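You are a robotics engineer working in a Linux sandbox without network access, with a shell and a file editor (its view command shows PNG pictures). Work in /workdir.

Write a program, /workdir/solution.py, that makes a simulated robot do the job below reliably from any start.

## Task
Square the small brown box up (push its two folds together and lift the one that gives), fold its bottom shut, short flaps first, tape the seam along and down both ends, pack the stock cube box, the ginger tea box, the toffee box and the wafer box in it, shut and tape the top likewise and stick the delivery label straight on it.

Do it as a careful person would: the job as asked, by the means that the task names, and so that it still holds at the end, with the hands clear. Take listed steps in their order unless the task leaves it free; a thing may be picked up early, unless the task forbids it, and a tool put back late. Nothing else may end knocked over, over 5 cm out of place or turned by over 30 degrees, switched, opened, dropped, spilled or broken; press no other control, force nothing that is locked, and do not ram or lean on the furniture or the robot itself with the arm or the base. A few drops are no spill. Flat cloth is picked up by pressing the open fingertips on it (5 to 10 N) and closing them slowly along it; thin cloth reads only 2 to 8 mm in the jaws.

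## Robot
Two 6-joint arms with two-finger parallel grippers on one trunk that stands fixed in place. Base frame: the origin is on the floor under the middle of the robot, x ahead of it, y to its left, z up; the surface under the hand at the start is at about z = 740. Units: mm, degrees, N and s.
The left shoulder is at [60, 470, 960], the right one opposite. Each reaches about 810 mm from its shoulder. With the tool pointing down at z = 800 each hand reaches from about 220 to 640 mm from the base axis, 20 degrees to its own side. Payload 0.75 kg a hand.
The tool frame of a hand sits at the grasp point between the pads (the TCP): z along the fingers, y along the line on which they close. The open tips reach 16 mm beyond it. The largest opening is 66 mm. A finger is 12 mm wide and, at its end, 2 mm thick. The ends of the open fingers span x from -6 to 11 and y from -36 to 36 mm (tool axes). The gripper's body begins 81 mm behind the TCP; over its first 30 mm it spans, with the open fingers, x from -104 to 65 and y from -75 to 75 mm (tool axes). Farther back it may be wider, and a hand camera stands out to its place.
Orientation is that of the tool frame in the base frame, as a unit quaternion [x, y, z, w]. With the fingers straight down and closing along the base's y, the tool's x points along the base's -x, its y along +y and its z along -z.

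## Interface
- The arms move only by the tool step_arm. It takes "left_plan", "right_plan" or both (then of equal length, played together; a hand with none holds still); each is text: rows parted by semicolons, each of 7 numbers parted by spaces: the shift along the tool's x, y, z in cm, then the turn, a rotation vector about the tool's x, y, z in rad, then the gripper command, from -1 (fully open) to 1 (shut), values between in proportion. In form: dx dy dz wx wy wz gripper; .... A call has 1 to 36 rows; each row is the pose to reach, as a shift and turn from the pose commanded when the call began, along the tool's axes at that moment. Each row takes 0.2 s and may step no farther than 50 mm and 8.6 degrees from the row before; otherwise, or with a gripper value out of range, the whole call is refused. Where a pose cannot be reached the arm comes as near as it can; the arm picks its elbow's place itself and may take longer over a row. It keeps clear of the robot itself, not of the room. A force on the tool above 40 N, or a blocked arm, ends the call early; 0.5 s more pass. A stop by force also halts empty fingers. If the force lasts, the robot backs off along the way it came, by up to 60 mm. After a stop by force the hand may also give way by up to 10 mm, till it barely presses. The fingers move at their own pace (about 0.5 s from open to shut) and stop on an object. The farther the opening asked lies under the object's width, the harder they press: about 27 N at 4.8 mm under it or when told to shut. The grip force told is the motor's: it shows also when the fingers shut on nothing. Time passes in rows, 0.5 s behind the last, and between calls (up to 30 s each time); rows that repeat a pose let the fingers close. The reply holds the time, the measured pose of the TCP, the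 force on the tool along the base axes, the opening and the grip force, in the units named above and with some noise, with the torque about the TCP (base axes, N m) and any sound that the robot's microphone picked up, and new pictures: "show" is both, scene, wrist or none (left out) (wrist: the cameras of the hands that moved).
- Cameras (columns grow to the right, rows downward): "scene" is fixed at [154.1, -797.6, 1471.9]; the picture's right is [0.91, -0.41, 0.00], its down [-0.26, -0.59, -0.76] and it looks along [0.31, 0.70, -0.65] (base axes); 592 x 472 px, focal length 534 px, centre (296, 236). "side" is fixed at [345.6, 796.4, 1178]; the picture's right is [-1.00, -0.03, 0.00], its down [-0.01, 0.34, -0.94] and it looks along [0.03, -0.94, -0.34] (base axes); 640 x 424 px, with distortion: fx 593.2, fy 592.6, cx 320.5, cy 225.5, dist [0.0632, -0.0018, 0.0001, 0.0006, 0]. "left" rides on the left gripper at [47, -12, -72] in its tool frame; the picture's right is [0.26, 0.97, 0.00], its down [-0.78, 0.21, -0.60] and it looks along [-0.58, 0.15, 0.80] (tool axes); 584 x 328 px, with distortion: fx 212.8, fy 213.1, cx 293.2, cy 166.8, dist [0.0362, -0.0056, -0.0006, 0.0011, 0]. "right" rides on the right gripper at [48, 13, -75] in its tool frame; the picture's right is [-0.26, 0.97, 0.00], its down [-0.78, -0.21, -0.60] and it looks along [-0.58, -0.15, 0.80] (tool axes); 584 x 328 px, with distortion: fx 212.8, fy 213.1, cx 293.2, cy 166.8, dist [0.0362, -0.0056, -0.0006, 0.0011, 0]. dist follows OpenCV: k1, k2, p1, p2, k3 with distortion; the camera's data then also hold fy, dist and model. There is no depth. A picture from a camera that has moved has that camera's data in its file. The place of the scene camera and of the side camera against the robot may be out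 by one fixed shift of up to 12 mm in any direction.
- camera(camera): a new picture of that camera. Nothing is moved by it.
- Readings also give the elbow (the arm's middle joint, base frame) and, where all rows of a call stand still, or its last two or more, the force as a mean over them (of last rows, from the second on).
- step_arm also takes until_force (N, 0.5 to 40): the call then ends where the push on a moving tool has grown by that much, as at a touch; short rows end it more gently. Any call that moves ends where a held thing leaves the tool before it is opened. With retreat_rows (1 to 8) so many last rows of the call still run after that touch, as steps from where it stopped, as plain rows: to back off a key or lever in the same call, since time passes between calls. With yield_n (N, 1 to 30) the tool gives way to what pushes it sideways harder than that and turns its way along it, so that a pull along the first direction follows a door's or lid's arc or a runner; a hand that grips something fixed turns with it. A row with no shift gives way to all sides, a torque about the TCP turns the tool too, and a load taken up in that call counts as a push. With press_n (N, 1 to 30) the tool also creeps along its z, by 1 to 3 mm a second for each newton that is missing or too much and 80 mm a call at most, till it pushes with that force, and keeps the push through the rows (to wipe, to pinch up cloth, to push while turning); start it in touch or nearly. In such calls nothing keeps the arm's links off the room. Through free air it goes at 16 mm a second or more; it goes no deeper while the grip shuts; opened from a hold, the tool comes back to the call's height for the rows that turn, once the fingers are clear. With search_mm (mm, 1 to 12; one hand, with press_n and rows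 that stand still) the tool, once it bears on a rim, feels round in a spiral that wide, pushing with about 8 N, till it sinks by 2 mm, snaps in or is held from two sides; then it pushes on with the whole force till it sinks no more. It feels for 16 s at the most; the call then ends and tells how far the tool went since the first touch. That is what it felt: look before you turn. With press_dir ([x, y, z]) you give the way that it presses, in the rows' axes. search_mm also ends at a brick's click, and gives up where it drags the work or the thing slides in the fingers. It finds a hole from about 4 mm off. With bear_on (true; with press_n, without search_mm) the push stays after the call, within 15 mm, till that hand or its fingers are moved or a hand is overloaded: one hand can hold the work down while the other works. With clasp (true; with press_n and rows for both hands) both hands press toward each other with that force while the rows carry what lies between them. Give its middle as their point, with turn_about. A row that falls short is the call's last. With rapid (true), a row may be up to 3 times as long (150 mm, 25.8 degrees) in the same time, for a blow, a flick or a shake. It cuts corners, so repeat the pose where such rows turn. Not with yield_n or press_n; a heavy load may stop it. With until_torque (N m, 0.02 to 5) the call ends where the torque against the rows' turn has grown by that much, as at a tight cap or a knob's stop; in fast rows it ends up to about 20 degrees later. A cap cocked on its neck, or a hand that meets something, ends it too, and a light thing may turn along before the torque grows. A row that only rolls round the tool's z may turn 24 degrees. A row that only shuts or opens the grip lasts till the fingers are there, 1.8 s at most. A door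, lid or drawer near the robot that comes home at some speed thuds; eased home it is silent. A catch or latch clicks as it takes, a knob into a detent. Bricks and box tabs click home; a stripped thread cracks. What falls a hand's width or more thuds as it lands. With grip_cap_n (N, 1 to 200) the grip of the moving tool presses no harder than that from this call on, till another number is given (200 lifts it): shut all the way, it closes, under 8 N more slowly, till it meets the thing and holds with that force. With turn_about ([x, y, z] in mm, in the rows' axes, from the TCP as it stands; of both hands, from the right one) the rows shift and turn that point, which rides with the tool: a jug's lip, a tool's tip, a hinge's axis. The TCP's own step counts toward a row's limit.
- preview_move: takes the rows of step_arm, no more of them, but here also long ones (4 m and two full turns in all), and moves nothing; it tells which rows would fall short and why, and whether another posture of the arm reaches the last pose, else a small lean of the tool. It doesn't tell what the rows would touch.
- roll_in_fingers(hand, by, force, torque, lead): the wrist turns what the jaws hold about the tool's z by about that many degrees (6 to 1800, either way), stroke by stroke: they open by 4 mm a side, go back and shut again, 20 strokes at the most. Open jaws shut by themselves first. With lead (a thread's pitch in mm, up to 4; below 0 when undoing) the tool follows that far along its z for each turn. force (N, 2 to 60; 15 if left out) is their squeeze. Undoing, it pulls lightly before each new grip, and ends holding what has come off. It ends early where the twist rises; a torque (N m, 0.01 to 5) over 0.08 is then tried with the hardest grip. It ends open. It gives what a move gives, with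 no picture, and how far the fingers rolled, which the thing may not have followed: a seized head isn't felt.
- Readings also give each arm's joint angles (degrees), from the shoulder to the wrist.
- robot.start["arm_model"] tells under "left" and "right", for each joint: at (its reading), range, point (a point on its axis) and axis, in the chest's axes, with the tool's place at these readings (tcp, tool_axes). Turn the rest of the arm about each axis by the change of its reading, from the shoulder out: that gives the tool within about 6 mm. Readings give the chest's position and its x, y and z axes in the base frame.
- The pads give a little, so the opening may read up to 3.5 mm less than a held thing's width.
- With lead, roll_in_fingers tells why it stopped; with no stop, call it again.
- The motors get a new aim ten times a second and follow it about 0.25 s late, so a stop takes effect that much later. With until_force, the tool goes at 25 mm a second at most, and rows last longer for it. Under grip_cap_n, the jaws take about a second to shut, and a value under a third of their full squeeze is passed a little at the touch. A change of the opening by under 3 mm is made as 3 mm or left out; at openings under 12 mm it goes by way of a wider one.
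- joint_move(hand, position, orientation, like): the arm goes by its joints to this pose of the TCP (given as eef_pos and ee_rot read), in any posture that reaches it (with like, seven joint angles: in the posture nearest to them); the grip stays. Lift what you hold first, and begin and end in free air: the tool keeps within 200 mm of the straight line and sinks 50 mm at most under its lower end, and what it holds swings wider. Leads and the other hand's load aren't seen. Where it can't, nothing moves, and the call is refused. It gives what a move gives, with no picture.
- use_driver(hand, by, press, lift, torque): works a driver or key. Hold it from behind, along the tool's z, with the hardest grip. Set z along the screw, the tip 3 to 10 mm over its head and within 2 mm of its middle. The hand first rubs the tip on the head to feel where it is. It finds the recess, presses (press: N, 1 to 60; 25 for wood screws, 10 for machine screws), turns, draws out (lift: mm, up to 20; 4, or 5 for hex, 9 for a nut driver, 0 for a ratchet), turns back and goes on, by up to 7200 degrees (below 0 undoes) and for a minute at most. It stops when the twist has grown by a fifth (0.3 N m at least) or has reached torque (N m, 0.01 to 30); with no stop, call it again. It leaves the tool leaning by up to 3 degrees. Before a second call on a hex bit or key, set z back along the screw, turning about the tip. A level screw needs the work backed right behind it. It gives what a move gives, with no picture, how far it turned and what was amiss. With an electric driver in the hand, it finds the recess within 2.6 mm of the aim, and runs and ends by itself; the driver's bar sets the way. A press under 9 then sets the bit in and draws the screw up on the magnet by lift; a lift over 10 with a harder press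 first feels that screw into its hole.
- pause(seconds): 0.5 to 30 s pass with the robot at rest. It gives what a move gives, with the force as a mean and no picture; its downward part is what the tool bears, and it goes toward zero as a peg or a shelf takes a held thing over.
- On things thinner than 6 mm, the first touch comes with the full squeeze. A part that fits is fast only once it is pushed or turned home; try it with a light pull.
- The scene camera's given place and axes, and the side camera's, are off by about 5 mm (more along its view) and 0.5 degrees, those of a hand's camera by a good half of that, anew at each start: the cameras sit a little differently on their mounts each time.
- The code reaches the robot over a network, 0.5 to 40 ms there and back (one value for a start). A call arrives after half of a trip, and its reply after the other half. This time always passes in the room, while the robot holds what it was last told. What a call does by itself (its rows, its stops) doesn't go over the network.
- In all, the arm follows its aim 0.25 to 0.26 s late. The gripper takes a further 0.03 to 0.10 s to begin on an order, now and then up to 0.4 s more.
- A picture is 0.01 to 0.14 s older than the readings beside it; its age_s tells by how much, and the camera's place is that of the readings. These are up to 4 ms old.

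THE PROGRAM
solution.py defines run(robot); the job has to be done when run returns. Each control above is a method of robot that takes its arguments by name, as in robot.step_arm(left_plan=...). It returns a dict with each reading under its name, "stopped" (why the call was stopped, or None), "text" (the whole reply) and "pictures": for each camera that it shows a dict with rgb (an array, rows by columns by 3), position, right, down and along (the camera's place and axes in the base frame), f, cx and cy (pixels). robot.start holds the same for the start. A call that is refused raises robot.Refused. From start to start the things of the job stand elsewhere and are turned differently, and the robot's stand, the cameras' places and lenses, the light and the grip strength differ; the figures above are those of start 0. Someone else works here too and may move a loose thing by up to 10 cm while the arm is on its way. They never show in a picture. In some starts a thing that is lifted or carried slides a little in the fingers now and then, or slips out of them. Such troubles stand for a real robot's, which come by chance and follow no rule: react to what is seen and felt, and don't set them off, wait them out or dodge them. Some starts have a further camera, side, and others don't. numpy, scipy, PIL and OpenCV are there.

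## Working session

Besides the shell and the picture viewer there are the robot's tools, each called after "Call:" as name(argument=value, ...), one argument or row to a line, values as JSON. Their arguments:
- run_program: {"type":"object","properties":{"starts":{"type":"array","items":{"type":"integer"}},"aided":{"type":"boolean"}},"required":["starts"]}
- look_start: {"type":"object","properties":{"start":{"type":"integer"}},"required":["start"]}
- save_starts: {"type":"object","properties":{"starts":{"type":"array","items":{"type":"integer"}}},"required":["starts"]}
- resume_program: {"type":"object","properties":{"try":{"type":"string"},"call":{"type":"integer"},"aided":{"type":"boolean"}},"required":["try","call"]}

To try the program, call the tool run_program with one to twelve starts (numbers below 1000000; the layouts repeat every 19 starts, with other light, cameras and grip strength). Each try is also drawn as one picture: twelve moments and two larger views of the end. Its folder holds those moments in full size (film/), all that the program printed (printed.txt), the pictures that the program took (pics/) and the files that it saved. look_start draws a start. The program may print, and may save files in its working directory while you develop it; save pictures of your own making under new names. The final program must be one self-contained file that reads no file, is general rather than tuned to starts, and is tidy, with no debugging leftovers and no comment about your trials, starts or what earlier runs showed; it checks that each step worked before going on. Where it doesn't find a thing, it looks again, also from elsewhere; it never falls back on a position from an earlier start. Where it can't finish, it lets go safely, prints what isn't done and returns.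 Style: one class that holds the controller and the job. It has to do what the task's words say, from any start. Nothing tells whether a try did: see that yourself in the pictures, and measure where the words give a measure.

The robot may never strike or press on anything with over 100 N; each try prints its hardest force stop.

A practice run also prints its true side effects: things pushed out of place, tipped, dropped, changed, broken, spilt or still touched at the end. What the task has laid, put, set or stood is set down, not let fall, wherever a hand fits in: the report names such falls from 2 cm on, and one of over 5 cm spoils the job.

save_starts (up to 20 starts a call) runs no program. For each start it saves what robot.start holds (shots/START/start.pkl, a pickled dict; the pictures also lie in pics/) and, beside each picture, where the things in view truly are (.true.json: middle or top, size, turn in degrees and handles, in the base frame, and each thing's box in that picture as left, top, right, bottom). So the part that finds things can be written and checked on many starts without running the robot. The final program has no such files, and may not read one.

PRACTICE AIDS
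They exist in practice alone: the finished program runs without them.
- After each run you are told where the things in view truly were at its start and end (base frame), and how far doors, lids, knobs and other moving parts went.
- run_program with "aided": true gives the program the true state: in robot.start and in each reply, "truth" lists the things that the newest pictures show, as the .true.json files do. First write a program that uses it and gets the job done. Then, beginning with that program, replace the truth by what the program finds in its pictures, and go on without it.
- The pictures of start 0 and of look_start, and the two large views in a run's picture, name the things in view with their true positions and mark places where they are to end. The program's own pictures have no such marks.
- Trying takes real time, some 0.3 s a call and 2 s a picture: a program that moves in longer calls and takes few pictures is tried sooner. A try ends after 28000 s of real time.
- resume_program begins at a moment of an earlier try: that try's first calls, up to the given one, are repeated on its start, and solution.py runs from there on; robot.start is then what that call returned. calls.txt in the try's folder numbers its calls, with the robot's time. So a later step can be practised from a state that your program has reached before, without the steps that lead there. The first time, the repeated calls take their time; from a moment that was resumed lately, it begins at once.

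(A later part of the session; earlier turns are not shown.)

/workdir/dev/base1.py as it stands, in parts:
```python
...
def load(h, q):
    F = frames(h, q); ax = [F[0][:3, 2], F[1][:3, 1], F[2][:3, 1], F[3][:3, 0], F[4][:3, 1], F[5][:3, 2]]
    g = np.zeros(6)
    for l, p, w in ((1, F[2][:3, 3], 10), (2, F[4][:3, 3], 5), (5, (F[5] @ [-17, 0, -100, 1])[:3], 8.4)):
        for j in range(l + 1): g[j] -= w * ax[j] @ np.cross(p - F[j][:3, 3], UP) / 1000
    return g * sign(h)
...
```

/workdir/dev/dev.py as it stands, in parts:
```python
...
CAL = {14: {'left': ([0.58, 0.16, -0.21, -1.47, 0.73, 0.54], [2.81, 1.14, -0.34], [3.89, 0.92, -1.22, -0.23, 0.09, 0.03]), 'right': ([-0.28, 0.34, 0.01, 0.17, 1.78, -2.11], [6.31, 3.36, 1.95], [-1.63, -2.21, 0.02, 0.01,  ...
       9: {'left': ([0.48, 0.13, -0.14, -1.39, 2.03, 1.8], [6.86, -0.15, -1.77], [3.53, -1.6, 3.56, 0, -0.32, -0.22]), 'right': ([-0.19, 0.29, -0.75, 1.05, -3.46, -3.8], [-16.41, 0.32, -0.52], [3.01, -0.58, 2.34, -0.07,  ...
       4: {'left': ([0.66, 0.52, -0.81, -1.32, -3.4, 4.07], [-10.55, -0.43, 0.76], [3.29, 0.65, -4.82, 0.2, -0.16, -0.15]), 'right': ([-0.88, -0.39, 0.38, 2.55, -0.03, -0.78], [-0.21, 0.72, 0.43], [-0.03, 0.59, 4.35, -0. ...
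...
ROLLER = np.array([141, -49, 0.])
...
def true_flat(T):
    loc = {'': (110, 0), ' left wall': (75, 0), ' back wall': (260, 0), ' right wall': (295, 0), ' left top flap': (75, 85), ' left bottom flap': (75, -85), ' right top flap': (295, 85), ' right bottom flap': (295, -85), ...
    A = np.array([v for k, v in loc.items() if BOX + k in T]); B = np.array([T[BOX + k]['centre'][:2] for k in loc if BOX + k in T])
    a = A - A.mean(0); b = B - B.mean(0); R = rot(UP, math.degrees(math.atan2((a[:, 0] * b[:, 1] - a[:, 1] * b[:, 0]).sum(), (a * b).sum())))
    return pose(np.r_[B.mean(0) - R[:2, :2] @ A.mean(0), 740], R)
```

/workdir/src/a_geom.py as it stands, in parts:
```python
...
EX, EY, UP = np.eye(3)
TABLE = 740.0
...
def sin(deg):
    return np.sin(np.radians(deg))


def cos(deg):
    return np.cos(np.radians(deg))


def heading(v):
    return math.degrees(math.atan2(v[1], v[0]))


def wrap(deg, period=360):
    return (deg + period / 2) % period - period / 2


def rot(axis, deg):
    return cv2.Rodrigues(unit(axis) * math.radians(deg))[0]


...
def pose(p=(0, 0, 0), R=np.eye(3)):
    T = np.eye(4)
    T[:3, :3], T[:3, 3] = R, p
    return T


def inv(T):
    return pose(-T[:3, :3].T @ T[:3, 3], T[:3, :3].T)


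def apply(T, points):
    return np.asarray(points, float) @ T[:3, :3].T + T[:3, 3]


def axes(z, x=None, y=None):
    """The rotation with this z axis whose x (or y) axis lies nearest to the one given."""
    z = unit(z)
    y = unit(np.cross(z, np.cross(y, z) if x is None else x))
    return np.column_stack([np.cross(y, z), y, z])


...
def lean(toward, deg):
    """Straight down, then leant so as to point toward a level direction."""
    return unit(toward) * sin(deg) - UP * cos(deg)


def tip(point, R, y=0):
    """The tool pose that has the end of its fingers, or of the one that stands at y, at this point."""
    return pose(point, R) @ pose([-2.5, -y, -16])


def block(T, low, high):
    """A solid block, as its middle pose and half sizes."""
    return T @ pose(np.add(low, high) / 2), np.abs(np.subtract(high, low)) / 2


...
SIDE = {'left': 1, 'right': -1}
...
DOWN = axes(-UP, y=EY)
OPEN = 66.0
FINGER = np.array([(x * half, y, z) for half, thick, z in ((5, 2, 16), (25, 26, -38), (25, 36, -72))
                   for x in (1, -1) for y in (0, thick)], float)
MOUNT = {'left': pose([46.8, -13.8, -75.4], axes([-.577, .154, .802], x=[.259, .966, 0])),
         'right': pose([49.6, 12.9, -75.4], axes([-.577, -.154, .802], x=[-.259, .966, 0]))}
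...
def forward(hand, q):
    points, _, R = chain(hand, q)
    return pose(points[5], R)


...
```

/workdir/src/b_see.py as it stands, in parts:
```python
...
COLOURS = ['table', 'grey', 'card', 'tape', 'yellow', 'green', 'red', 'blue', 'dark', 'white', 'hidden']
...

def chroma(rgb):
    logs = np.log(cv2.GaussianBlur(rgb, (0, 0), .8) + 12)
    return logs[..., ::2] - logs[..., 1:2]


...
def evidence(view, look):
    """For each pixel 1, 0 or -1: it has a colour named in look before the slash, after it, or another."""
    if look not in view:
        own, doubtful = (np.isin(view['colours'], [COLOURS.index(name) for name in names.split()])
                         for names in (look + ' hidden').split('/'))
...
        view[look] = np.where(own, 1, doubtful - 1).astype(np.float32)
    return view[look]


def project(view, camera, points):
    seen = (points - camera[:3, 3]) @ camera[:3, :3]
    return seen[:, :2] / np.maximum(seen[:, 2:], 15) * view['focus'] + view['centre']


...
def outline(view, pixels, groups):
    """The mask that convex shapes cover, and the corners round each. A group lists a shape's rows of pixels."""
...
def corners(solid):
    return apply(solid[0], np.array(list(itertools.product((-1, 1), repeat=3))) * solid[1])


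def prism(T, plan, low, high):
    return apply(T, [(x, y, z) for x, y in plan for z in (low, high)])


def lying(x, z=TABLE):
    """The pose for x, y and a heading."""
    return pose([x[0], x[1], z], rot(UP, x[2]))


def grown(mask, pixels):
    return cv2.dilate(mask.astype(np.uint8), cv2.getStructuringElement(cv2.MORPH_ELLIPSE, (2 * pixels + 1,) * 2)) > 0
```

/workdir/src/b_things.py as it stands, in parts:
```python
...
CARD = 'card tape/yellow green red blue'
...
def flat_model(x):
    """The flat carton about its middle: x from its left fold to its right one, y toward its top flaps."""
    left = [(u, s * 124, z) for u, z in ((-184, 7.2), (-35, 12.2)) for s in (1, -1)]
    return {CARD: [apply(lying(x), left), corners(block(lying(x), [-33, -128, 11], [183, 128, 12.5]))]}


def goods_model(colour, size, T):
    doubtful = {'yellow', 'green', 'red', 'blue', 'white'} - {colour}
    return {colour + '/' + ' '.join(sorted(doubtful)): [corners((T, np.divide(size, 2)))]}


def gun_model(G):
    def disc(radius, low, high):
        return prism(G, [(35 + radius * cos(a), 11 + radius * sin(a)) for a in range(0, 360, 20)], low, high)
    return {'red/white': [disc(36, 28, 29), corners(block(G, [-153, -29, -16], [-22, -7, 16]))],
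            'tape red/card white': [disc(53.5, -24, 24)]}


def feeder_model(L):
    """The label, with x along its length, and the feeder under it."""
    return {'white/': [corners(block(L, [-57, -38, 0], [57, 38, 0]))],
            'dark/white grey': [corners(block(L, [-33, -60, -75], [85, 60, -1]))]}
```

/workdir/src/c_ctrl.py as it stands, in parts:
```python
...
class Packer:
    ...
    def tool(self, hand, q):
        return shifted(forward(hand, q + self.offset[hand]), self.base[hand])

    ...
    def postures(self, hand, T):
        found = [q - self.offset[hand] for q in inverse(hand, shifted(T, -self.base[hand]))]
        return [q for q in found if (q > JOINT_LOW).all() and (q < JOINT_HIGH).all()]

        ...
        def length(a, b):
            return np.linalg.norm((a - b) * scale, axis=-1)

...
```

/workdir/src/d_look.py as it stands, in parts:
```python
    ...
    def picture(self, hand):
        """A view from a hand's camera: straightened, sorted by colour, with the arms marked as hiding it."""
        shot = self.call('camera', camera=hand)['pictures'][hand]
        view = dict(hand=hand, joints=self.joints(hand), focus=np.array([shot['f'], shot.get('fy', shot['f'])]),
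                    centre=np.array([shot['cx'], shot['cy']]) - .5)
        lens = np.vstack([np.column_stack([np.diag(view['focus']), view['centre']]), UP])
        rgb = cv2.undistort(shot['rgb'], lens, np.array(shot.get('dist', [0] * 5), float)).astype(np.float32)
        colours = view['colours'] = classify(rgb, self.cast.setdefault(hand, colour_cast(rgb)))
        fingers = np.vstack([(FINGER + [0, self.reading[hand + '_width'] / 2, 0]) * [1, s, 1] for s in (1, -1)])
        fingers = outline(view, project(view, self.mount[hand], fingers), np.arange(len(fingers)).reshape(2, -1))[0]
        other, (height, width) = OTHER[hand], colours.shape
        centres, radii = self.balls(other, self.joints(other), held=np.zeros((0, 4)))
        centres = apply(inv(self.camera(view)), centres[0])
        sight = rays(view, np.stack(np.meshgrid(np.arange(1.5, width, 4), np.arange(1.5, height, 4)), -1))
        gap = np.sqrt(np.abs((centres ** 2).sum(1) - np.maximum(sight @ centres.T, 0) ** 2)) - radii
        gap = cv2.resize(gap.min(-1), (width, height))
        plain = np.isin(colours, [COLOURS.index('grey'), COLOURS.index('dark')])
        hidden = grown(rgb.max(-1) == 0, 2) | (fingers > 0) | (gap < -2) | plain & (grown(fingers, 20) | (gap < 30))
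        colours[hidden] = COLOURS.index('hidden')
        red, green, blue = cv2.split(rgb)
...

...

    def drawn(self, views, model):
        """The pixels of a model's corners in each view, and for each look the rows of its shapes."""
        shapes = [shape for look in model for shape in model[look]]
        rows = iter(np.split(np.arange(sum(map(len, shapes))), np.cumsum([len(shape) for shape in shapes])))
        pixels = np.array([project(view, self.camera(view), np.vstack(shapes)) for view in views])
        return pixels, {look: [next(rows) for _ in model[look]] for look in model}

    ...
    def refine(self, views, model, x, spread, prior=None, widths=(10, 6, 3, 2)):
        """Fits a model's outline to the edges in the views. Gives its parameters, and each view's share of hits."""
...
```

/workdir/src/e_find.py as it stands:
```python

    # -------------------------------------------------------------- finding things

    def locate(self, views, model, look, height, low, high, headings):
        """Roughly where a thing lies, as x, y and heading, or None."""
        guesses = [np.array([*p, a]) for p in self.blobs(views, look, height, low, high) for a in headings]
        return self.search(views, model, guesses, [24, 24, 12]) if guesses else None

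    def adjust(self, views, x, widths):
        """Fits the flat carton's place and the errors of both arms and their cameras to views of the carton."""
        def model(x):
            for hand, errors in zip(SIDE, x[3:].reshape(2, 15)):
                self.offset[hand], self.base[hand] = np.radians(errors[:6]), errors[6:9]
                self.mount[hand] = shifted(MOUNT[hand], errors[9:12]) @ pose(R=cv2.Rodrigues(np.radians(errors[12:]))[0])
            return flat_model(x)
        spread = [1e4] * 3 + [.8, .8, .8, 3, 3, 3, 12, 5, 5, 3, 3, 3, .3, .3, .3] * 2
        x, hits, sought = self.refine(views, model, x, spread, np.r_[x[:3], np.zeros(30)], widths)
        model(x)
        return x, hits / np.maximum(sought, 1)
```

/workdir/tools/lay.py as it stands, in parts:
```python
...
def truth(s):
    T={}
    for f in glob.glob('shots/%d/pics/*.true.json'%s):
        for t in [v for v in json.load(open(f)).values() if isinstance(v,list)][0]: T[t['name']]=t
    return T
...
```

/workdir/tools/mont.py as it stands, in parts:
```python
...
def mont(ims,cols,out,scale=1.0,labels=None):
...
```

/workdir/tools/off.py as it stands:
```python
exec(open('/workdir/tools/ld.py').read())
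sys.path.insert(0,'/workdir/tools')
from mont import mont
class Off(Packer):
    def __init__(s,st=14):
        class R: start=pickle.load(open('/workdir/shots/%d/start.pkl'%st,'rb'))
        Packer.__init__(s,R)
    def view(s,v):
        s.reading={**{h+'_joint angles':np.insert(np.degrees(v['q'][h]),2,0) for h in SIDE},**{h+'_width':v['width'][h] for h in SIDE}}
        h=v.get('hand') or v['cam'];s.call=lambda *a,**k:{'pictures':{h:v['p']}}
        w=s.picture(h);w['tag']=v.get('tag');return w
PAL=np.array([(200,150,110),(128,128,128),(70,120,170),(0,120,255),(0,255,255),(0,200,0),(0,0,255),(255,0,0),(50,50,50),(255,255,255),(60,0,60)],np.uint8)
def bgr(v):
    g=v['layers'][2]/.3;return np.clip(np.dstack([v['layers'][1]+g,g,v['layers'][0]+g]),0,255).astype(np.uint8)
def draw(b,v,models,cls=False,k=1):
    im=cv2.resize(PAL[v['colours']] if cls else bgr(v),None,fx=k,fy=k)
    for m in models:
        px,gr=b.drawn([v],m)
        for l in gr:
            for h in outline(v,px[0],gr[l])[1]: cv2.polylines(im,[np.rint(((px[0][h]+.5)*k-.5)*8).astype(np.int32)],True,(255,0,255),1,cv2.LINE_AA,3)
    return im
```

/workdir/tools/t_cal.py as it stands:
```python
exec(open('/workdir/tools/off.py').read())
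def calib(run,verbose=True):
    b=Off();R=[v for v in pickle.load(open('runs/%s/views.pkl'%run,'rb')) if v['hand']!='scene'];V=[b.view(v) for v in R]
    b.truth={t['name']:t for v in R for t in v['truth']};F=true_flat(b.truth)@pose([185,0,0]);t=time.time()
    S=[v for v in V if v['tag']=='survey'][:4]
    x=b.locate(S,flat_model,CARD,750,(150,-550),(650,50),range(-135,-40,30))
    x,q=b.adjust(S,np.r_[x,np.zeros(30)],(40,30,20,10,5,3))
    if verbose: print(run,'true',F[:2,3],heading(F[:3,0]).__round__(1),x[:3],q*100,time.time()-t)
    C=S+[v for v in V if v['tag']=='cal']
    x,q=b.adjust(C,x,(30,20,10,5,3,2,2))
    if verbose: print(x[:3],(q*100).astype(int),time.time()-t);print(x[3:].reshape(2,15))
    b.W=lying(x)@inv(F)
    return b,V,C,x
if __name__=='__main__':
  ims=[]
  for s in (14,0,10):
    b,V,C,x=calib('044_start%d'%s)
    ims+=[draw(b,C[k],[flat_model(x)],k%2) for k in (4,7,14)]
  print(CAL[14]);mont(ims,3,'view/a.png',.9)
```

View /workdir/view/a.png

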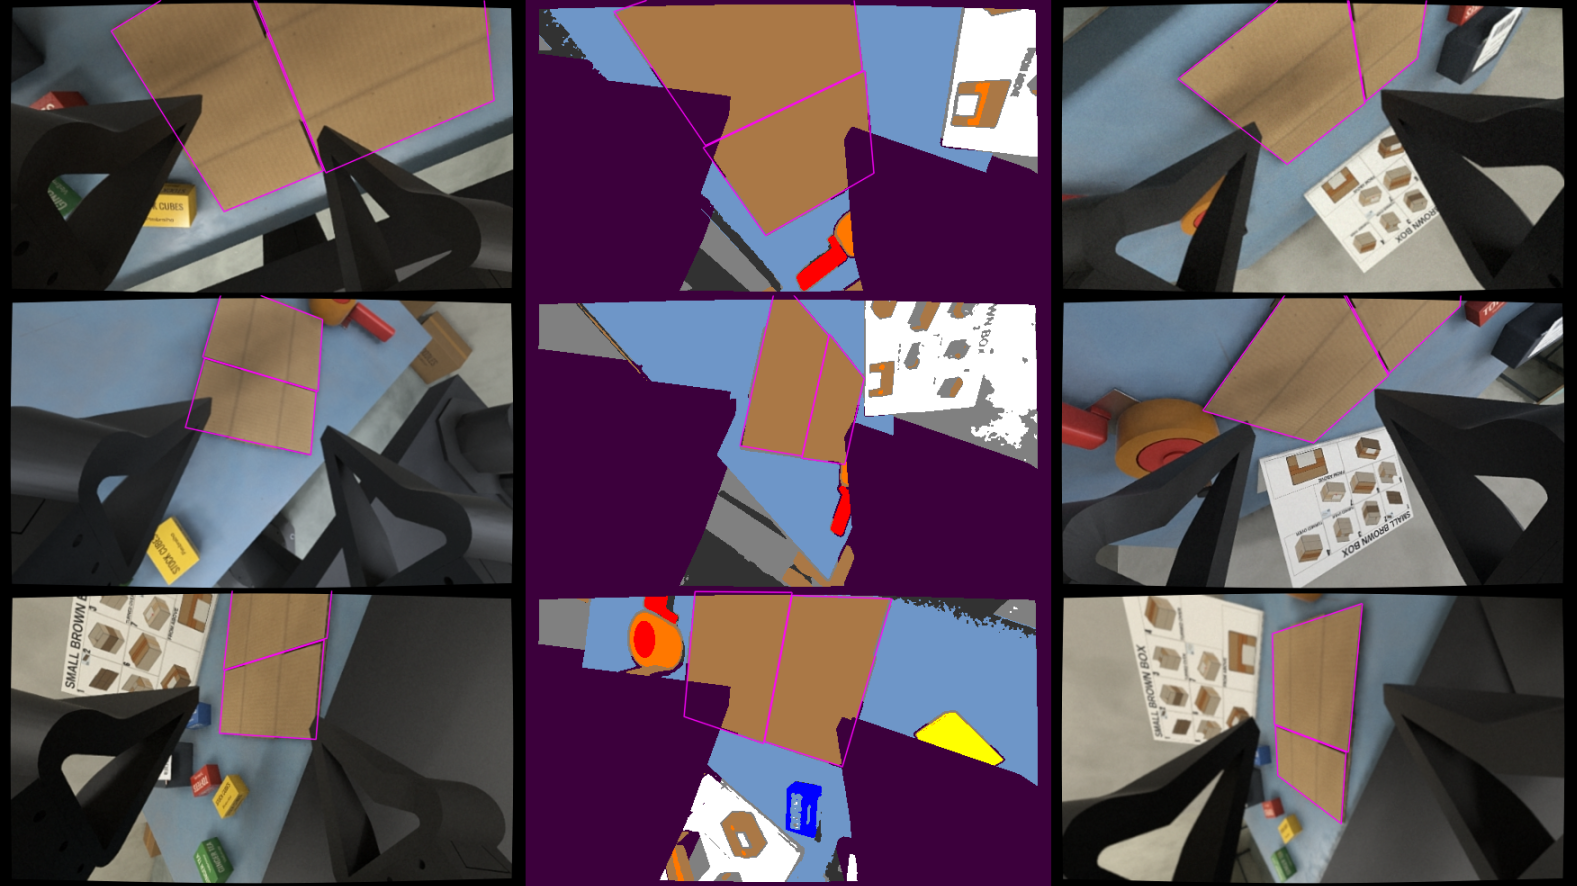

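```bash
cd /workdir && cat > /tmp/t.py <<'EOF'
__name__='x';exec(open('/workdir/tools/t_cal.py').read())
ims=[]
b,V,C,x=calib('044_start10',0)
for k,(u,v) in ((4,(340,120)),(14,(310,190))):
    ims.append(draw(b,C[k],[flat_model(x)],0,5)[5*v-200:5*v+200,5*u-190:5*u+190])
b,V,C,x=calib('044_start14',0)
for k,(u,v) in ((4,(280,215)),(14,(290,150))):
    ims.append(draw(b,C[k],[flat_model(x)],0,5)[5*v-200:5*v+200,5*u-190:5*u+190])
top=np.hstack(ims);ims=[]
for k in (0,1):
    v=V[k];im=(255*(bgr(v)/255)**.6).astype(np.uint8);h=v['hand'];m=CAL[14][h][2];M=pose(m[:3])@MOUNT[h]
    f=np.vstack([(FINGER+[0,33,0])*[1,s,1] for s in (1,-1)]);px=project(v,M,f)
    for hl in outline(v,px,np.arange(len(f)).reshape(2,-1))[1]: cv2.polylines(im,[px[hl].round().astype(np.int32)],True,(255,0,255))
    for i,p in enumerate(px): cv2.putText(im,str(i%12),tuple(np.clip(p,-999,999).astype(int)),0,.35,(0,255,255))
    ims.append(cv2.resize(im,(760,427)))
cv2.imwrite('view/a.png',np.vstack([top,np.hstack(ims)]))
EOF
python3 /tmp/t.py
```

```text
(no output)
```

View /workdir/view/a.png

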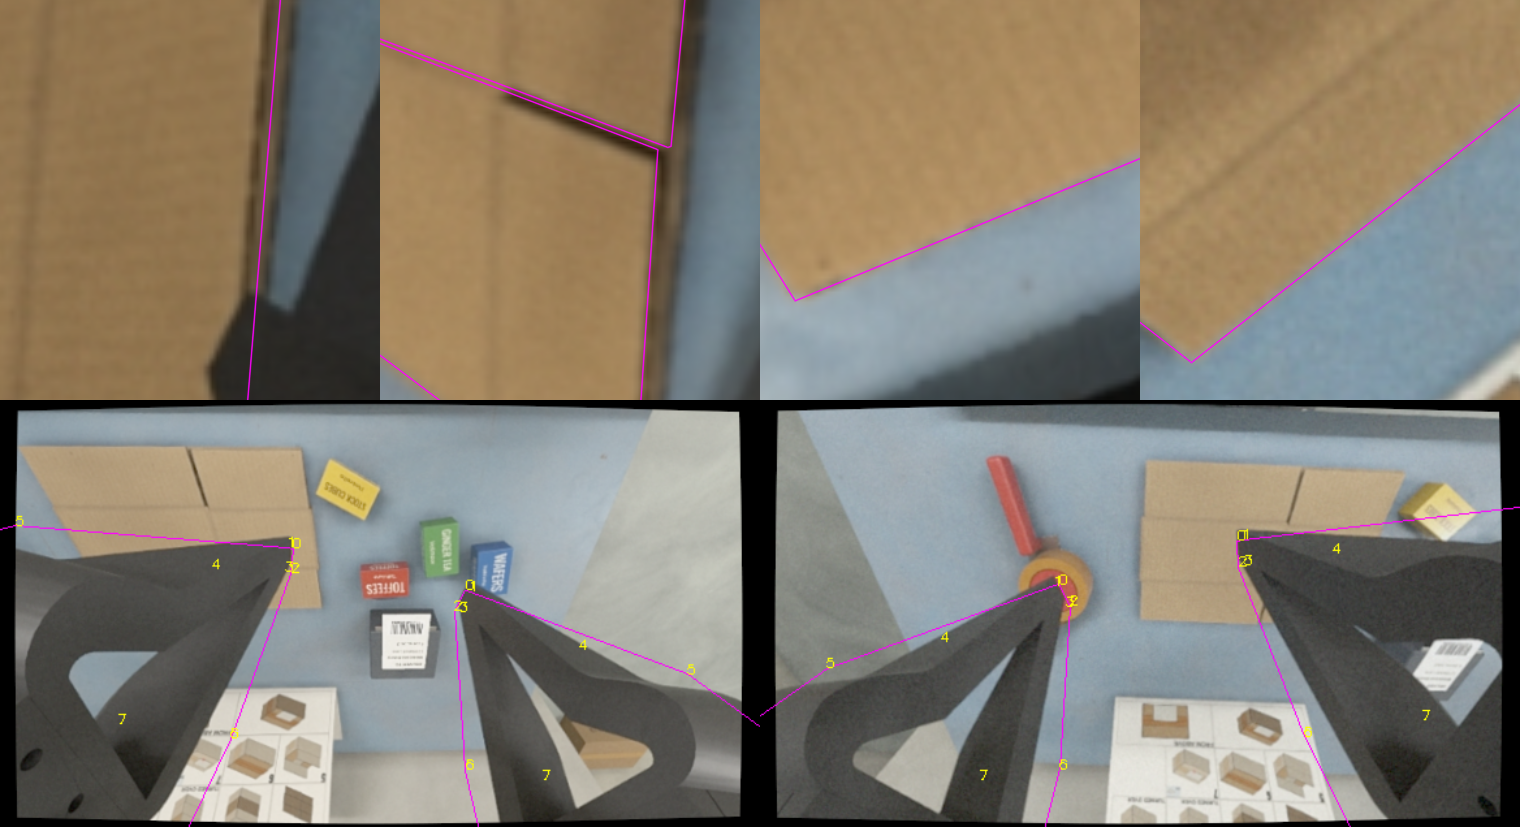

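```bash
cd /workdir && python3 - <<'EOF'
def sub(f,a,b):
    s=open(f).read();assert a in s,(f,a);open(f,'w').write(s.replace(a,b))
sub('src/a_geom.py',"""[(x * half, y, z) for half, thick, z in ((5, 2, 16), (25, 26, -38), (25, 36, -72))""","""[(1 + x * half, y, z) for half, thick, z in ((5, 2, 16), (17, 26, -38), (20, 36, -66))""")
sub('src/d_look.py',"""        red, green, blue = cv2.split(rgb)
        return dict(view, layers=[red - green, blue - green, .3 * green])""","""        return dict(view, rgb=rgb, layers=[*cv2.split(chroma(rgb, .4)), rgb[..., 1] / 500])""")
sub('src/d_look.py',"""        plain = np.isin(colours, [COLOURS.index('grey'), COLOURS.index('dark')])""","""        plain = grown(~grown(~np.isin(colours, [COLOURS.index('grey'), COLOURS.index('dark')]) & (fingers == 0), 2), 3)""")
sub('src/b_see.py',"def chroma(rgb):\n    logs = np.log(cv2.GaussianBlur(rgb, (0, 0), .8) + 12)","def chroma(rgb, blur=.8):\n    logs = np.log(cv2.GaussianBlur(rgb, (0, 0), blur) + 12)")
s=open('src/b_things.py').read();a=s.index("    left = [(u");b=s.index("def goods_model")
s=s[:a]+'''    sheets = [(-184, 7, -35, 12, 124), (-33, 12.5, 183, 12.5, 128), (-184, 1, 34, 1, 128), (36, 1, 184, 4, 124)]
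    return {CARD: [apply(lying(x), [(u, s * half, z) for u, z in ((left, low), (right, high)) for s in (1, -1)])
                   for left, low, right, high, half in sheets] + [corners(block(lying(x), [-183, -123, 4], [183, 123, 7]))]}


'''+s[b:]
open('src/b_things.py','w').write(s)
s=open('tools/off.py').read();a=s.index("    g=v['layers']");b=s.index("def draw")
open('tools/off.py','w').write(s[:a]+"    return np.ascontiguousarray(v['rgb'][:,:,::-1]).astype(np.uint8)\n"+s[b:]+'''
def old_views(run):
    L=pickle.load(open('/workdir/runs/%s/log.pkl'%run,'rb'));out=[];r=None
    for l in L:
        if 'clock' in l['r']: r=l['r']
        if l['what']=='cam' and l['name'] in SIDE and r: out.append(dict(p=l['r']['pictures'][l['name']],hand=l['name'],q={h:np.radians(np.delete(r[h+'_joint angles'],2)) for h in SIDE},width={h:r[h+'_width'] for h in SIDE},truth=l['r'].get('truth') or []))
    return out
''')
open('tools/sub.py','w').write("def sub(f,a,b):\n    s=open('/workdir/'+f).read();assert s.count(a)>=1,(f,a);open('/workdir/'+f,'w').write(s.replace(a,b))\ndef cut(f,a,b,new):\n    s=open('/workdir/'+f).read();i=s.index(a);j=s.index(b,i) if b else len(s);open('/workdir/'+f,'w').write(s[:i]+new+s[j:])\n")
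EOF
python3 tools/t_cal.py | head -12; cat > tools/t_rep.py <<'EOF'
exec(open('/workdir/tools/off.py').read())
rng=np.random.default_rng(1)
for s in (14,9,4):
    b=Off();R=old_views('004_start%d'%s);R=[v for h in SIDE for v in [v for v in R if v['hand']==h][:40]];V=[b.view(v) for v in R]
    F=true_flat({t['name']:t for v in R for t in v['truth']})@pose([185,0,0]);x0=np.r_[F[:2,3],heading(F[:3,0]),np.zeros(30)]
    Q={'left':[b.postures('left',T)[0] for T in (pose([390,-70,850],axes(lean(-EY,80),x=-UP)),pose([350,150,760],DOWN))],'right':[b.postures('right',T)[0] for T in (pose([390,-240,850],axes(lean(EY,80),x=UP)),pose([400,-150,780],DOWN))]}
    def tcp(x): return np.concatenate([apply(lying(x0)@inv(lying(x)),b.tool(h,q)[:3,3])-forward(h,q)[:3,3] for h in SIDE for q in Q[h]])
    x,q=b.adjust(V,x0,(40,30,20,10,5,3,2,2));ref=tcp(x);print(s,len(V),'hit',np.percentile(q,[10,50])*100,'\n',x[3:].reshape(2,15),'\n ref',ref)
    E=[]
    for k in range(6):
        W=[v for h in SIDE for v in rng.choice([v for v in V if v['hand']==h],9,replace=False)]
        y,q=b.adjust(W,x0,(40,30,20,10,5,3,2,2));E.append(tcp(y)-ref)
    print(' rms',np.sqrt(np.mean(np.square(E),0)))
EOF
python3 tools/t_rep.py; grep -n "^CAL" -A2 dev/dev.py | cut -c1-260 | tail -2
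```

```text
044_start14 true [ 390. -150.] -90.0 [ 380.9 -150.2  -89.8] [ 91.2  98.7  96.7 100. ] 0.37230348587036133
[ 388.6 -149.   -89.9] [88 86 88 81 92 87 90 97 75 82 86 89 98 75 88 75 77 79] 1.0792136192321777
[[ 0.2  0.  -0.3 -1.5  0.8  0.3 -4.2 -1.  -1.   3.3  0.3 -1.  -0.2  0.1  0.1]
 [-0.1  0.6 -0.3 -0.   1.7 -2.3  4.1  1.   3.2 -1.4  0.1 -0.8  0.  -0.1 -0.1]]
044_start0 true [ 492. -275.] -52.2 [ 492.1 -280.4  -52.6] [94.3 95.1 84.3 88.2] 0.3295631408691406
[ 489.5 -281.   -52.7] [68 86 73 79 78 87 77 79 83 80 78 72 83 79 92 74 93 95] 1.0221903324127197
[[ 0.   0.1 -0.4  2.1 -1.3 -2.4  0.4  3.   0.4  7.5 -4.6 -5.4  0.1  0.2  0.2]
 [ 0.1 -0.1 -0.  -1.3  1.2 -2.5 -0.5 -3.   0.6 -1.5  0.7  3.5 -0.2  0.2  0.1]]
044_start10 true [ 396.3 -225.2] -73.4 [ 398.3 -233.9  -73.7] [77.1 88.6 91.1 92.6] 0.3748805522918701
[ 397.7 -222.9  -73.2] [80 81 87 80 84 73 91 76 76 86 70 96 61 79 92 85 80 61] 1.093332052230835
[[-0.6 -0.2  0.1  0.4  1.1  0.1  0.4 -0.1 -0.6  6.9  3.6 -7.1  0.   0.1  0. ]
 [-0.5 -0.2  0.3  2.6 -1.2 -2.1 -0.4  0.1  1.7 -1.7 -0.9  3.7 -0.1 -0.3 -0.2]]
14 80 hit [71.4 81.7] 
 [[ 0.1  0.1 -0.3 -1.5  0.8  0.3 -4.4 -1.5 -0.8  3.5  1.1 -1.8 -0.1  0.1  0.1]
 [-0.2  0.7 -0.2  0.2  1.7 -2.4  4.3  1.5  3.8 -2.2 -2.1 -0.2  0.1 -0.1 -0.1]] 
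 ref [-8.3 -3.9 -0.7 -1.3  0.  -0.6  4.3 -0.1  5.8  1.3 -5.5 -0.8]
 rms [1.  1.2 1.2 1.  1.  1.2 0.8 1.3 0.7 0.4 0.9 0.9]
9 80 hit [73.4 82.8] 
 [[-0.1  0.1 -0.1 -1.4  2.   1.7  6.6  0.5 -2.1  3.9 -2.9  3.3 -0.  -0.2 -0.2]
 [ 0.4  0.2 -0.6  1.  -3.5 -4.  -6.6 -0.5 -1.7  3.7 -0.5  1.2 -0.1 -0.  -0. ]] 
 ref [ -5.1  -4.4   1.3   1.5   3.4  -1.9  -4.6  -4.7 -11.1  -5.5   9.8   0. ]
 rms [0.8 1.1 1.1 1.7 1.  1.  1.1 0.5 0.9 0.9 0.5 1. ]
4 80 hit [62.1 79. ] 
 [[  0.    0.1  -0.7  -1.3  -3.4   3.8 -10.1  -0.8  -2.5   2.8  -1.8  -2.5   0.1   0.1   0.1]
 [ -0.7  -0.2   0.3   2.6  -0.   -1.    9.9   0.8   1.5  -0.2  -0.3   3.3  -0.1  -0.2  -0.1]] 
 ref [-12.3  -2.8 -10.7  -4.8 -13.2  -0.2  10.8  -5.3   5.1  -0.6  -1.    2.1]
 rms [1.2 1.8 0.7 1.2 1.4 1.  0.4 0.7 1.7 0.5 0.5 2.1]
6-       9: {'left': ([0.48, 0.13, -0.14, -1.39, 2.03, 1.8], [6.86, -0.15, -1.77], [3.53, -1.6, 3.56, 0, -0.32, -0.22]), 'right': ([-0.19, 0.29, -0.75, 1.05, -3.46, -3.8], [-16.41, 0.32, -0.52], [3.01, -0.58, 2.34, -0.07, -0.02, 0.01])},
7-       4: {'left': ([0.66, 0.52, -0.81, -1.32, -3.4, 4.07], [-10.55, -0.43, 0.76], [3.29, 0.65, -4.82, 0.2, -0.16, -0.15]), 'right': ([-0.88, -0.39, 0.38, 2.55, -0.03, -0.78], [-0.21, 0.72, 0.43], [-0.03, 0.59, 4.35, -0.21, -0.18, -0.15])}}
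```

```bash
cd /workdir && python3 - <<'EOF'
exec(open('tools/sub.py').read())
sub('src/d_look.py',"""        colours[hidden] = COLOURS.index('hidden')
        return dict(view, rgb=rgb, layers""","""        return dict(view, colours=np.where(hidden, np.uint8(COLOURS.index('hidden')), colours), bare=colours,
                    rgb=rgb, layers""")
EOF
cat > /tmp/t.py <<'EOF'
__name__='x';exec(open('/workdir/tools/t_cal.py').read())
def fm(T,p): 
    f=np.array([(x,33+y,z) for xs,ys,z in (((p[0],p[1]),(p[2],p[2]+2),16),((p[3],p[4]),(p[5],14),-12)) for x in xs for y in ys])
    return {'dark grey/white':[apply(T,f*[1,s,1]) for s in (1,-1)]}
D=[]
for s in (14,9,4):
    b=Off();R=old_views('004_start%d'%s);R=[v for h in SIDE for v in [v for v in R if v['hand']==h][:40]];V=[b.view(v) for v in R]
    F=true_flat({t['name']:t for v in R for t in v['truth']})@pose([185,0,0]);b.adjust(V,np.r_[F[:2,3],heading(F[:3,0]),np.zeros(30)],(40,30,20,10,5,3,2,2));D.append((s,b,V))
for s in (14,0,10):
    b,V,C,x=calib('044_start%d'%s,0);D.append((s,b,C))
P=[]
def bare(V,h): return [dict(hand=h,joints=V[0]['joints'],colours=v['bare'],**{k:v[k] for k in ('focus','centre','layers')}) for v in V if v['hand']==h][:12]
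for s,b,V in D[:3]:
    for h in SIDE:
        W=bare(V,h);T=b.tool(h,W[0]['joints']);p,hit,so=b.refine(W,lambda p:fm(T,p),np.array([7,-4,0,12,-10,0.]),[10]*6,widths=(10,6,3,2,2));print(s,h,p,hit.sum()/so.sum());P.append(p)
p=np.mean(P,0);print(p)
for s,b,V in D:
    for h in SIDE:
        W=bare(V,h);T=b.tool(h,W[0]['joints']);d,hit,so=b.refine(W,lambda d:fm(T@pose(-d),p),np.zeros(3),[10]*3,widths=(14,10,6,3,2,2));m=b.mount[h][:3,3]-MOUNT[h][:3,3];print(s,h,m,m+d,round(hit.sum()/so.sum(),2))
EOF
python3 /tmp/t.py
```

```text
14 left [ 7.6 -1.6  0.4 13.6 -8.9  1.7] 0.5030927835051546
14 right [ 7.9 -1.1  0.5 14.  -8.2  1.5] 0.4826216484607746
9 left [  8.3  -2.7   1.8  14.9 -14.4   5.2] 0.4293785310734463
9 right [  8.3  -1.7   1.   14.6 -12.2   3.9] 0.4463054187192118
4 left [  8.   -3.8   2.   14.6 -18.5   7.3] 0.4676470588235294
4 right [  8.2  -1.    0.3  14.3 -10.6   2.6] 0.46713147410358563
[  8.   -2.    1.   14.3 -12.1   3.7]
14 left [ 3.5  1.1 -1.8] [ 4.3  0.6 -2.4] 0.49
14 right [-2.2 -2.1 -0.2] [-1.8 -1.7 -0.4] 0.49
9 left [ 3.9 -2.9  3.3] [ 3.3 -2.3  4. ] 0.46
9 right [ 3.7 -0.5  1.2] [ 3.5 -0.6  1.1] 0.45
4 left [ 2.8 -1.8 -2.5] [ 2.5 -0.8 -2.1] 0.51
4 right [-0.2 -0.3  3.3] [ 0.2 -0.   2. ] 0.46
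14 left [ 3.3  0.3 -1. ] [ 4.5  0.6 -2.4] 0.51
14 right [-1.4  0.1 -0.8] [-1.7 -1.5 -0.5] 0.52
0 left [ 7.5 -4.6 -5.4] [ 7.7 -4.3 -5.7] 0.46
0 right [-1.5  0.7  3.5] [-0.8  1.7  1.2] 0.53
10 left [ 6.9  3.6 -7.1] [ 7.2  3.2 -7.8] 0.44
10 right [-1.7 -0.9  3.7] [-1.5 -1.2  4. ] 0.49
```

```bash
cd /workdir && python3 - <<'EOF'
exec(open('tools/sub.py').read())
sub('src/d_look.py',"""        return dict(view, colours=np.where(hidden, np.uint8(COLOURS.index('hidden')), colours), bare=colours,
                    rgb=rgb, layers""","""        colours[hidden] = COLOURS.index('hidden')
        return dict(view, rgb=rgb, layers""")
sub('src/e_find.py',"12, 5, 5, 3, 3, 3,","12, 5, 5, 5, 4, 4,")
EOF
cat > /tmp/t.py <<'EOF'
__name__='x';exec(open('/workdir/tools/t_cal.py').read())
ims=[]
def gm(x):
    G=lying(x,769);p=x[3:]
    def disc(radius, low, high): return prism(G, [(35 + radius * cos(a), 11 + radius * sin(a)) for a in range(0, 360, 20)], low, high)
    return {'red/white': [disc(p[0], p[1]-1, p[1]), corners(block(G, [p[2], -18-p[3], -p[4]], [p[5], -18+p[3], p[4]]))],'tape red/card white': [disc(p[6], -24, 24)]}
def lm(x):
    return {'white/card tape grey':[corners(block(lying(x)@pose(R=rot(EY,x[5])),[0,-x[3],0],[0,x[3],x[4]]))]}
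for s in (14,0,10):
    b,V,C,x=calib('044_start%d'%s,0);M=[]
    def err(n,x,per=180,d=0):
        t=b.truth[n];T=b.W@pose(t['centre'],rot(UP,t['yaw']+d));return np.r_[x[:2]-T[:2,3],wrap(x[2]-heading(T[:3,0]),per)]
    for n,(c,size) in GOODS.items():
        m=lambda x:goods_model(c,size,lying(x,TABLE+size[2]/2));look=next(iter(m([0,0,0])));t=time.time()
        x=b.locate(C[:4],m,look,770,(170,-200),(720,450),(0,45,90,135));x1,h,so=b.refine(C,m,x,[30]*3);M.append(m(x1));o=''
        W=[v for v in V if v['tag']==n]
        if W: x2,h2,so2=b.refine(W,m,x,[30]*3);o=(err(n,x2),h2/so2*100)
        print(s,c,err(n,x),err(n,x1),round(h.sum()/so.sum(),2),*o,round(time.time()-t,1))
    m=lambda x:gun_model(lying(x,769));x=b.locate(C[:4],m,'tape/',790,(200,-800),(750,-250),(-20,10,40));x1,h,so=b.refine(C,m,x,[30]*3);M.append(m(x1));W=[v for v in V if v['tag']==GUN];x2,h2,so2=b.refine(W,m,x,[30]*3)
    x3,h3,so3=b.refine(C+W*3,gm,np.r_[x1,36,29,-153,11,16,-22,53.5],[30]*10)
    print('gun',err(GUN,x),err(GUN,x1),round(h.sum()/so.sum(),2),err(GUN,x2),h2/so2*100,err(GUN,x3),x3[3:],h3.sum()/so3.sum());G=W[0]
    n='delivery label';m=lambda x:feeder_model(lying(x,815.3));x=b.locate(C[:4],m,'white/',815,(380,-150),(760,420),(-30,0,30));x1,h,so=b.refine(C,m,x,[30]*3);M.append(m(x1));W=[v for v in V if v['tag']==n];x2,h2,so2=b.refine(W,m,x,[30]*3)
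    print('label',err(n,x,d=90),err(n,x1,d=90),round(h.sum()/so.sum(),2),err(n,x2,d=90),h2/so2*100)
    x=b.locate(C[:4],lambda x:lm(np.r_[x,200,300,45]),'white/',800,(550,-700),(1100,200),(-30,0,30));x,h,so=b.refine(V,lm,np.r_[x,200,300,45],[300]*6,widths=(30,30,20,20,10,5,3));print('leaflet',x,h.sum()/so.sum());M.append(lm(x))
    ims+=[draw(b,v,M) for v in (C[2],G,W[0])]
mont(ims,3,'view/a.png',.9)
EOF
python3 /tmp/t.py
```

```text
14 yellow [ 0.2 -0.2 -2.1] [-0.5  0.4 -0.5] 0.84 [ 1.5  1.6 -0.1] [87.9] 0.2
14 green [-0.5  2.6  0.9] [-1.4 -0.   0.6] 0.65 [-1.3  0.2 -0.1] [70.9] 0.2
14 red [-0.5  0.6  0.3] [-0.4 -0.1 -0.2] 0.87 [-0.2  0.4  0.1] [100.] 0.2
14 blue [0.5 0.4 0.4] [-0.6 -0.3  0.2] 0.78 [-0.6  0.8  0.3] [67.7] 0.3
gun [-0.  -1.  -0.1] [ 1.5 -1.8  0.3] 0.68 [ 1.4 -4.3 -1.6] [60.4] [ 0.6 -2.8 -0.7] [  37.2   25.  -151.4    9.3   15.1  -21.7   54.4] 0.7525641025641026
label [-0.2  0.5 -1.6] [2.  0.6 0.5] 0.45 [-1.6 -0.1 -0.1] [78.2]
leaflet [ 724.8 -166.4    0.3  213.5  300.    24.7] 0.8543689320388349
0 yellow [ 0.6  1.6 -2.9] [ 0.1  2.3 -0.9] 0.7 [-2.9  2.4  0.3] [61.7] 0.2
0 green [ 3.8  1.3 -2.9] [ 1.6 -0.   0.6] 0.73 [ 1.9 -0.1 -0.3] [100.] 0.2
0 red [2.7 1.4 0.1] [0.5 2.8 0.9] 0.83 [1.6 0.9 0.2] [100.] 0.2
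0 blue [ 2.   0.7 -2.1] [ 0.7  1.4 -3.3] 0.75 [ 1.3  1.2 -0.5] [100.] 0.3
gun [-0.7  1.2 -0.3] [-0.5 -0.8  0.8] 0.67 [ 1.7 -2.1 -1.7] [77.8] [ 1.5 -0.4 -0.5] [  37.4   26.1 -153.7   10.1   14.4  -24.3   54.5] 0.8588807785888077
label [ 6.4  4.1 -0.9] [8.7 4.6 0.7] 0.53 [ 1.2  0.7 -0.3] [44.7]
leaflet [ 755.3 -277.8  -18.3  211.3  300.    24.7] 0.8808664259927798
10 yellow [-1.9 -0.4  1.8] [-0.4  0.6 -0.2] 0.8 [-0.7  1.3 -0.2] [75.] 0.2
10 green [1.1 0.3 0.3] [-0.2  1.7 -0.6] 0.88 [-2.   0.2 -0.2] [96.] 0.2
10 red [-0.7  0.1  1.3] [-0.2  1.8  0.2] 0.82 [-0.9  0.9 -0.3] [88.7] 0.2
10 blue [ 3.3 -0.9 -5.6] [ 1.8  0.4 -0.9] 0.75 [-0.3 -0.2 -0.4] [76.] 0.2
gun [ 1.7 -0.1 -0.7] [ 0.9 -0.5  0.3] 0.67 [-0.4  0.8 -1.7] [55.8] [ 1.4  0.5 -1.2] [  36.6   27.4 -153.2    9.2   16.6  -24.1   55.1] 0.7020997375328084
label [ 2.7  0.1 -0.2] [10.   5.7  0. ] 0.61 [-2.   0.1  0.4] [51.9]
leaflet [ 649.1 -188.1    0.1  210.9  300.    25.4] 0.7878787878787878
```

View /workdir/view/a.png

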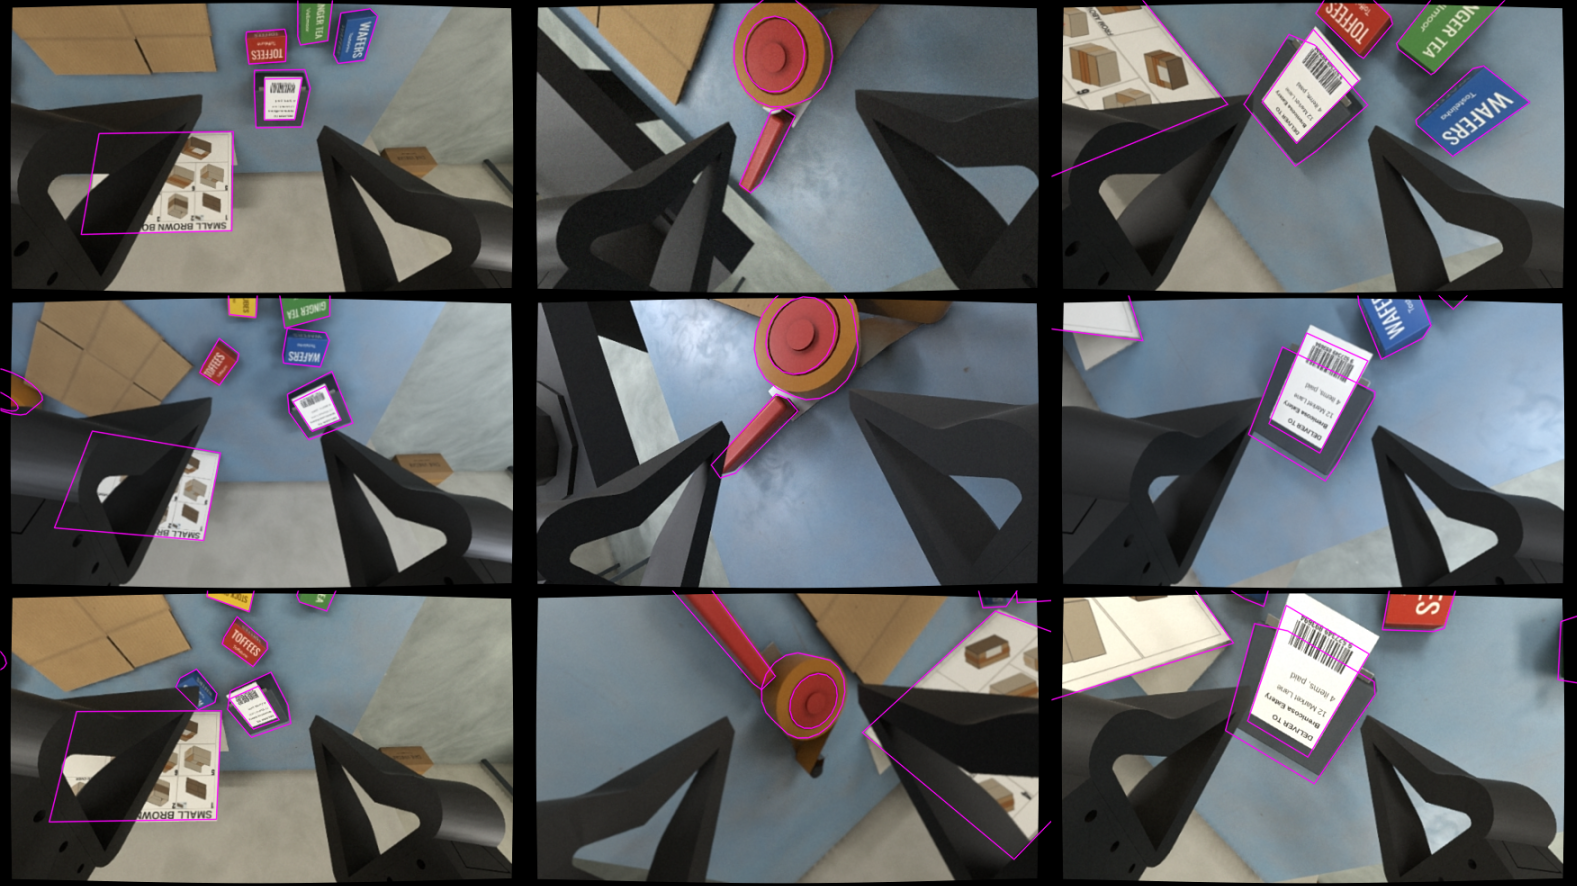

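```bash
cd /workdir && cat runs/0[1-4]*/printed.txt | grep "  >" | sed 's/[0-9.]\+/N/g' | cut -c1-200 | sort | uniq -c | sort -rn | head -12; python3 - <<'EOF'
exec(open('tools/sub.py').read())
sub('src/b_see.py',"""        own = cv2.morphologyEx(own.astype(np.uint8), cv2.MORPH_CLOSE, np.ones((5, 5)))
""","""        own = cv2.morphologyEx(own.astype(np.uint8), cv2.MORPH_CLOSE, np.ones((11 if look.startswith('white') else 5,) * 2))
        if look != CARD:
            cv2.fillPoly(own, cv2.findContours(own, cv2.RETR_EXTERNAL, cv2.CHAIN_APPROX_SIMPLE)[0], 1)
""")
cut('src/b_things.py','def gun_model',None,'''def gun_model(G):
    def disc(radius, low, high):
        return prism(G, [(36 + radius * cos(a), 9.5 + radius * sin(a)) for a in range(0, 360, 15)], low, high)
    handle = [(x, -18 + s * y, t * z) for x in (-152.5, -23) for y, z in ((11, 11), (7, 16)) for s in (1, -1) for t in (1, -1)]
    return {'red/white': [disc(37, 25, 26), apply(G, handle)], 'tape red/card white': [disc(54.3, -24, 24)]}


def label_model(L):
    """The label, with x along its length."""
    return {'white/': [corners(block(L, [-57, -38, 0], [57, 38, 0]))]}


def feeder_solid(L):
    return block(L, [-33, -60, -75], [85, 60, -1])


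def leaflet_solid(x, depth=0):
    return block(lying(x) @ pose(R=rot(EY, 25)), [0, -212, 0], [depth, 212, 300])
''')
EOF
cat > /tmp/t.py <<'EOF'
__name__='x';exec(open('/workdir/tools/t_cal.py').read())
for s in (0,10,14):
    b,V,C,x=calib('044_start%d'%s,0)
    def err(n,x,per=180,d=0):
        t=b.truth[n];T=b.W@pose(t['centre'],rot(UP,t['yaw']+d));return np.r_[x[:2]-T[:2,3],wrap(x[2]-heading(T[:3,0]),per)]
    m=lambda x:gun_model(lying(x,769));x=b.locate(C[:4],m,'tape/',790,(200,-800),(750,-250),(-20,10,40));x1,h,so=b.refine(C,m,x,[30]*3);W=[v for v in V if v['tag']==GUN];x2,h2,so2=b.refine(W,m,x,[30]*3)
    print('gun',err(GUN,x1),round(h.sum()/so.sum(),2),err(GUN,x2),h2/so2*100)
    n='delivery label';m=lambda x:label_model(lying(x,815.3));x=b.locate(C[:4],lambda x:{**m(x),'dark/white grey':[corners(feeder_solid(lying(x,815.3)))]},'white/',815,(380,-150),(760,420),(-30,0,30));x1,h,so=b.refine(C,m,x,[30]*3);W=[v for v in V if v['tag']==n];x2,h2,so2=b.refine(W,m,x,[30]*3)
    print('label',err(n,x,d=90),err(n,x1,d=90),round(h.sum()/so.sum(),2),err(n,x2,d=90),h2/so2*100)
H=tip([-31,-18,-18],axes(lean(EX,19),y=-EY));ims=[]
for f in ('077','079','082'):
    v=b.view(pickle.load(open('runs/033_start14/%s_right.pk'%f,'rb')));T=b.tool('right',v['joints'])
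    G=lambda x:T@pose(x[:3],cv2.Rodrigues(np.radians(x[3:]))[0])@inv(H)
    x,h,so=b.refine([v],lambda x:gun_model(G(x)),np.zeros(6),[8,1,8,2,6,2],widths=(30,20,10,5,3,2));print(f,x,h,so,apply(inv(G(0*x))@G(x),ROLLER)-ROLLER);ims.append(draw(b,v,[gun_model(G(x))],f=='079'))
mont(ims,3,'view/a.png',.8)
EOF
python3 /tmp/t.py
```

```text
     13   > N right hand out of reach, approached as far as the arm can: row N (row N: the arm would meet the robot's body; short by N mm and N degrees)
      8   > N stopped in row N (right hand): the force on the tool passed its limit at N N (the readings are from after the stop); the commanded pose is now the measured one
      8   > N heard: rip
      4   > N right hand out of reach, approached as far as the arm can: row N (row N: joint N, N at its end (N is at the shoulder); short by N mm and N degrees)
      3   > N right hand out of reach, approached as far as the arm can: row N (row N: joint N at its end (N is at the shoulder); short by N mm and N degrees)
      3   > N heard: rip, rip
      1   > N stopped in row N (right hand): the held thing left the tool; the commanded pose is now the measured one
      1   > N right hand out of reach, approached as far as the arm can: row N (row N: the arm would meet the other arm; short by N mm and N degrees)
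      1   > N heard: snap
      1   > N heard: rip, rip, rip
gun [0.4 0.  0.3] 0.85 [0.5 0.5 0.2] [86.1]
label [ 6.5  4.  -0.9] [ 2.4  0.2 -0.4] 0.94 [ 1.1  0.6 -0.4] [59.7]
gun [ 1.4 -0.4  0.1] 0.82 [ 1.4  2.5 -0.6] [74.5]
label [ 4.4  1.6 -1.6] [ 0.7  0.4 -0.3] 0.98 [-2.   0.2  0.4] [64.5]
gun [ 1.7 -1.5  0.3] 0.8 [-0.6 -2.  -0.7] [83.]
label [-0.2  0.5 -1.6] [-1.   0.4  0.3] 0.85 [-1.6 -0.1 -0. ] [100.]
077 [3.6 1.3 0.9 4.7 0.7 0.8] [54.] [112.] [ 4.   0.7 -0.1]
079 [4.1 1.4 1.5 2.2 1.3 1.8] [41.] [107.] [ 3.7 -4.8  2.4]
082 [4.3 1.2 2.  3.9 0.1 1.8] [50.] [75.] [ 4.4 -2.9 -2.7]
```

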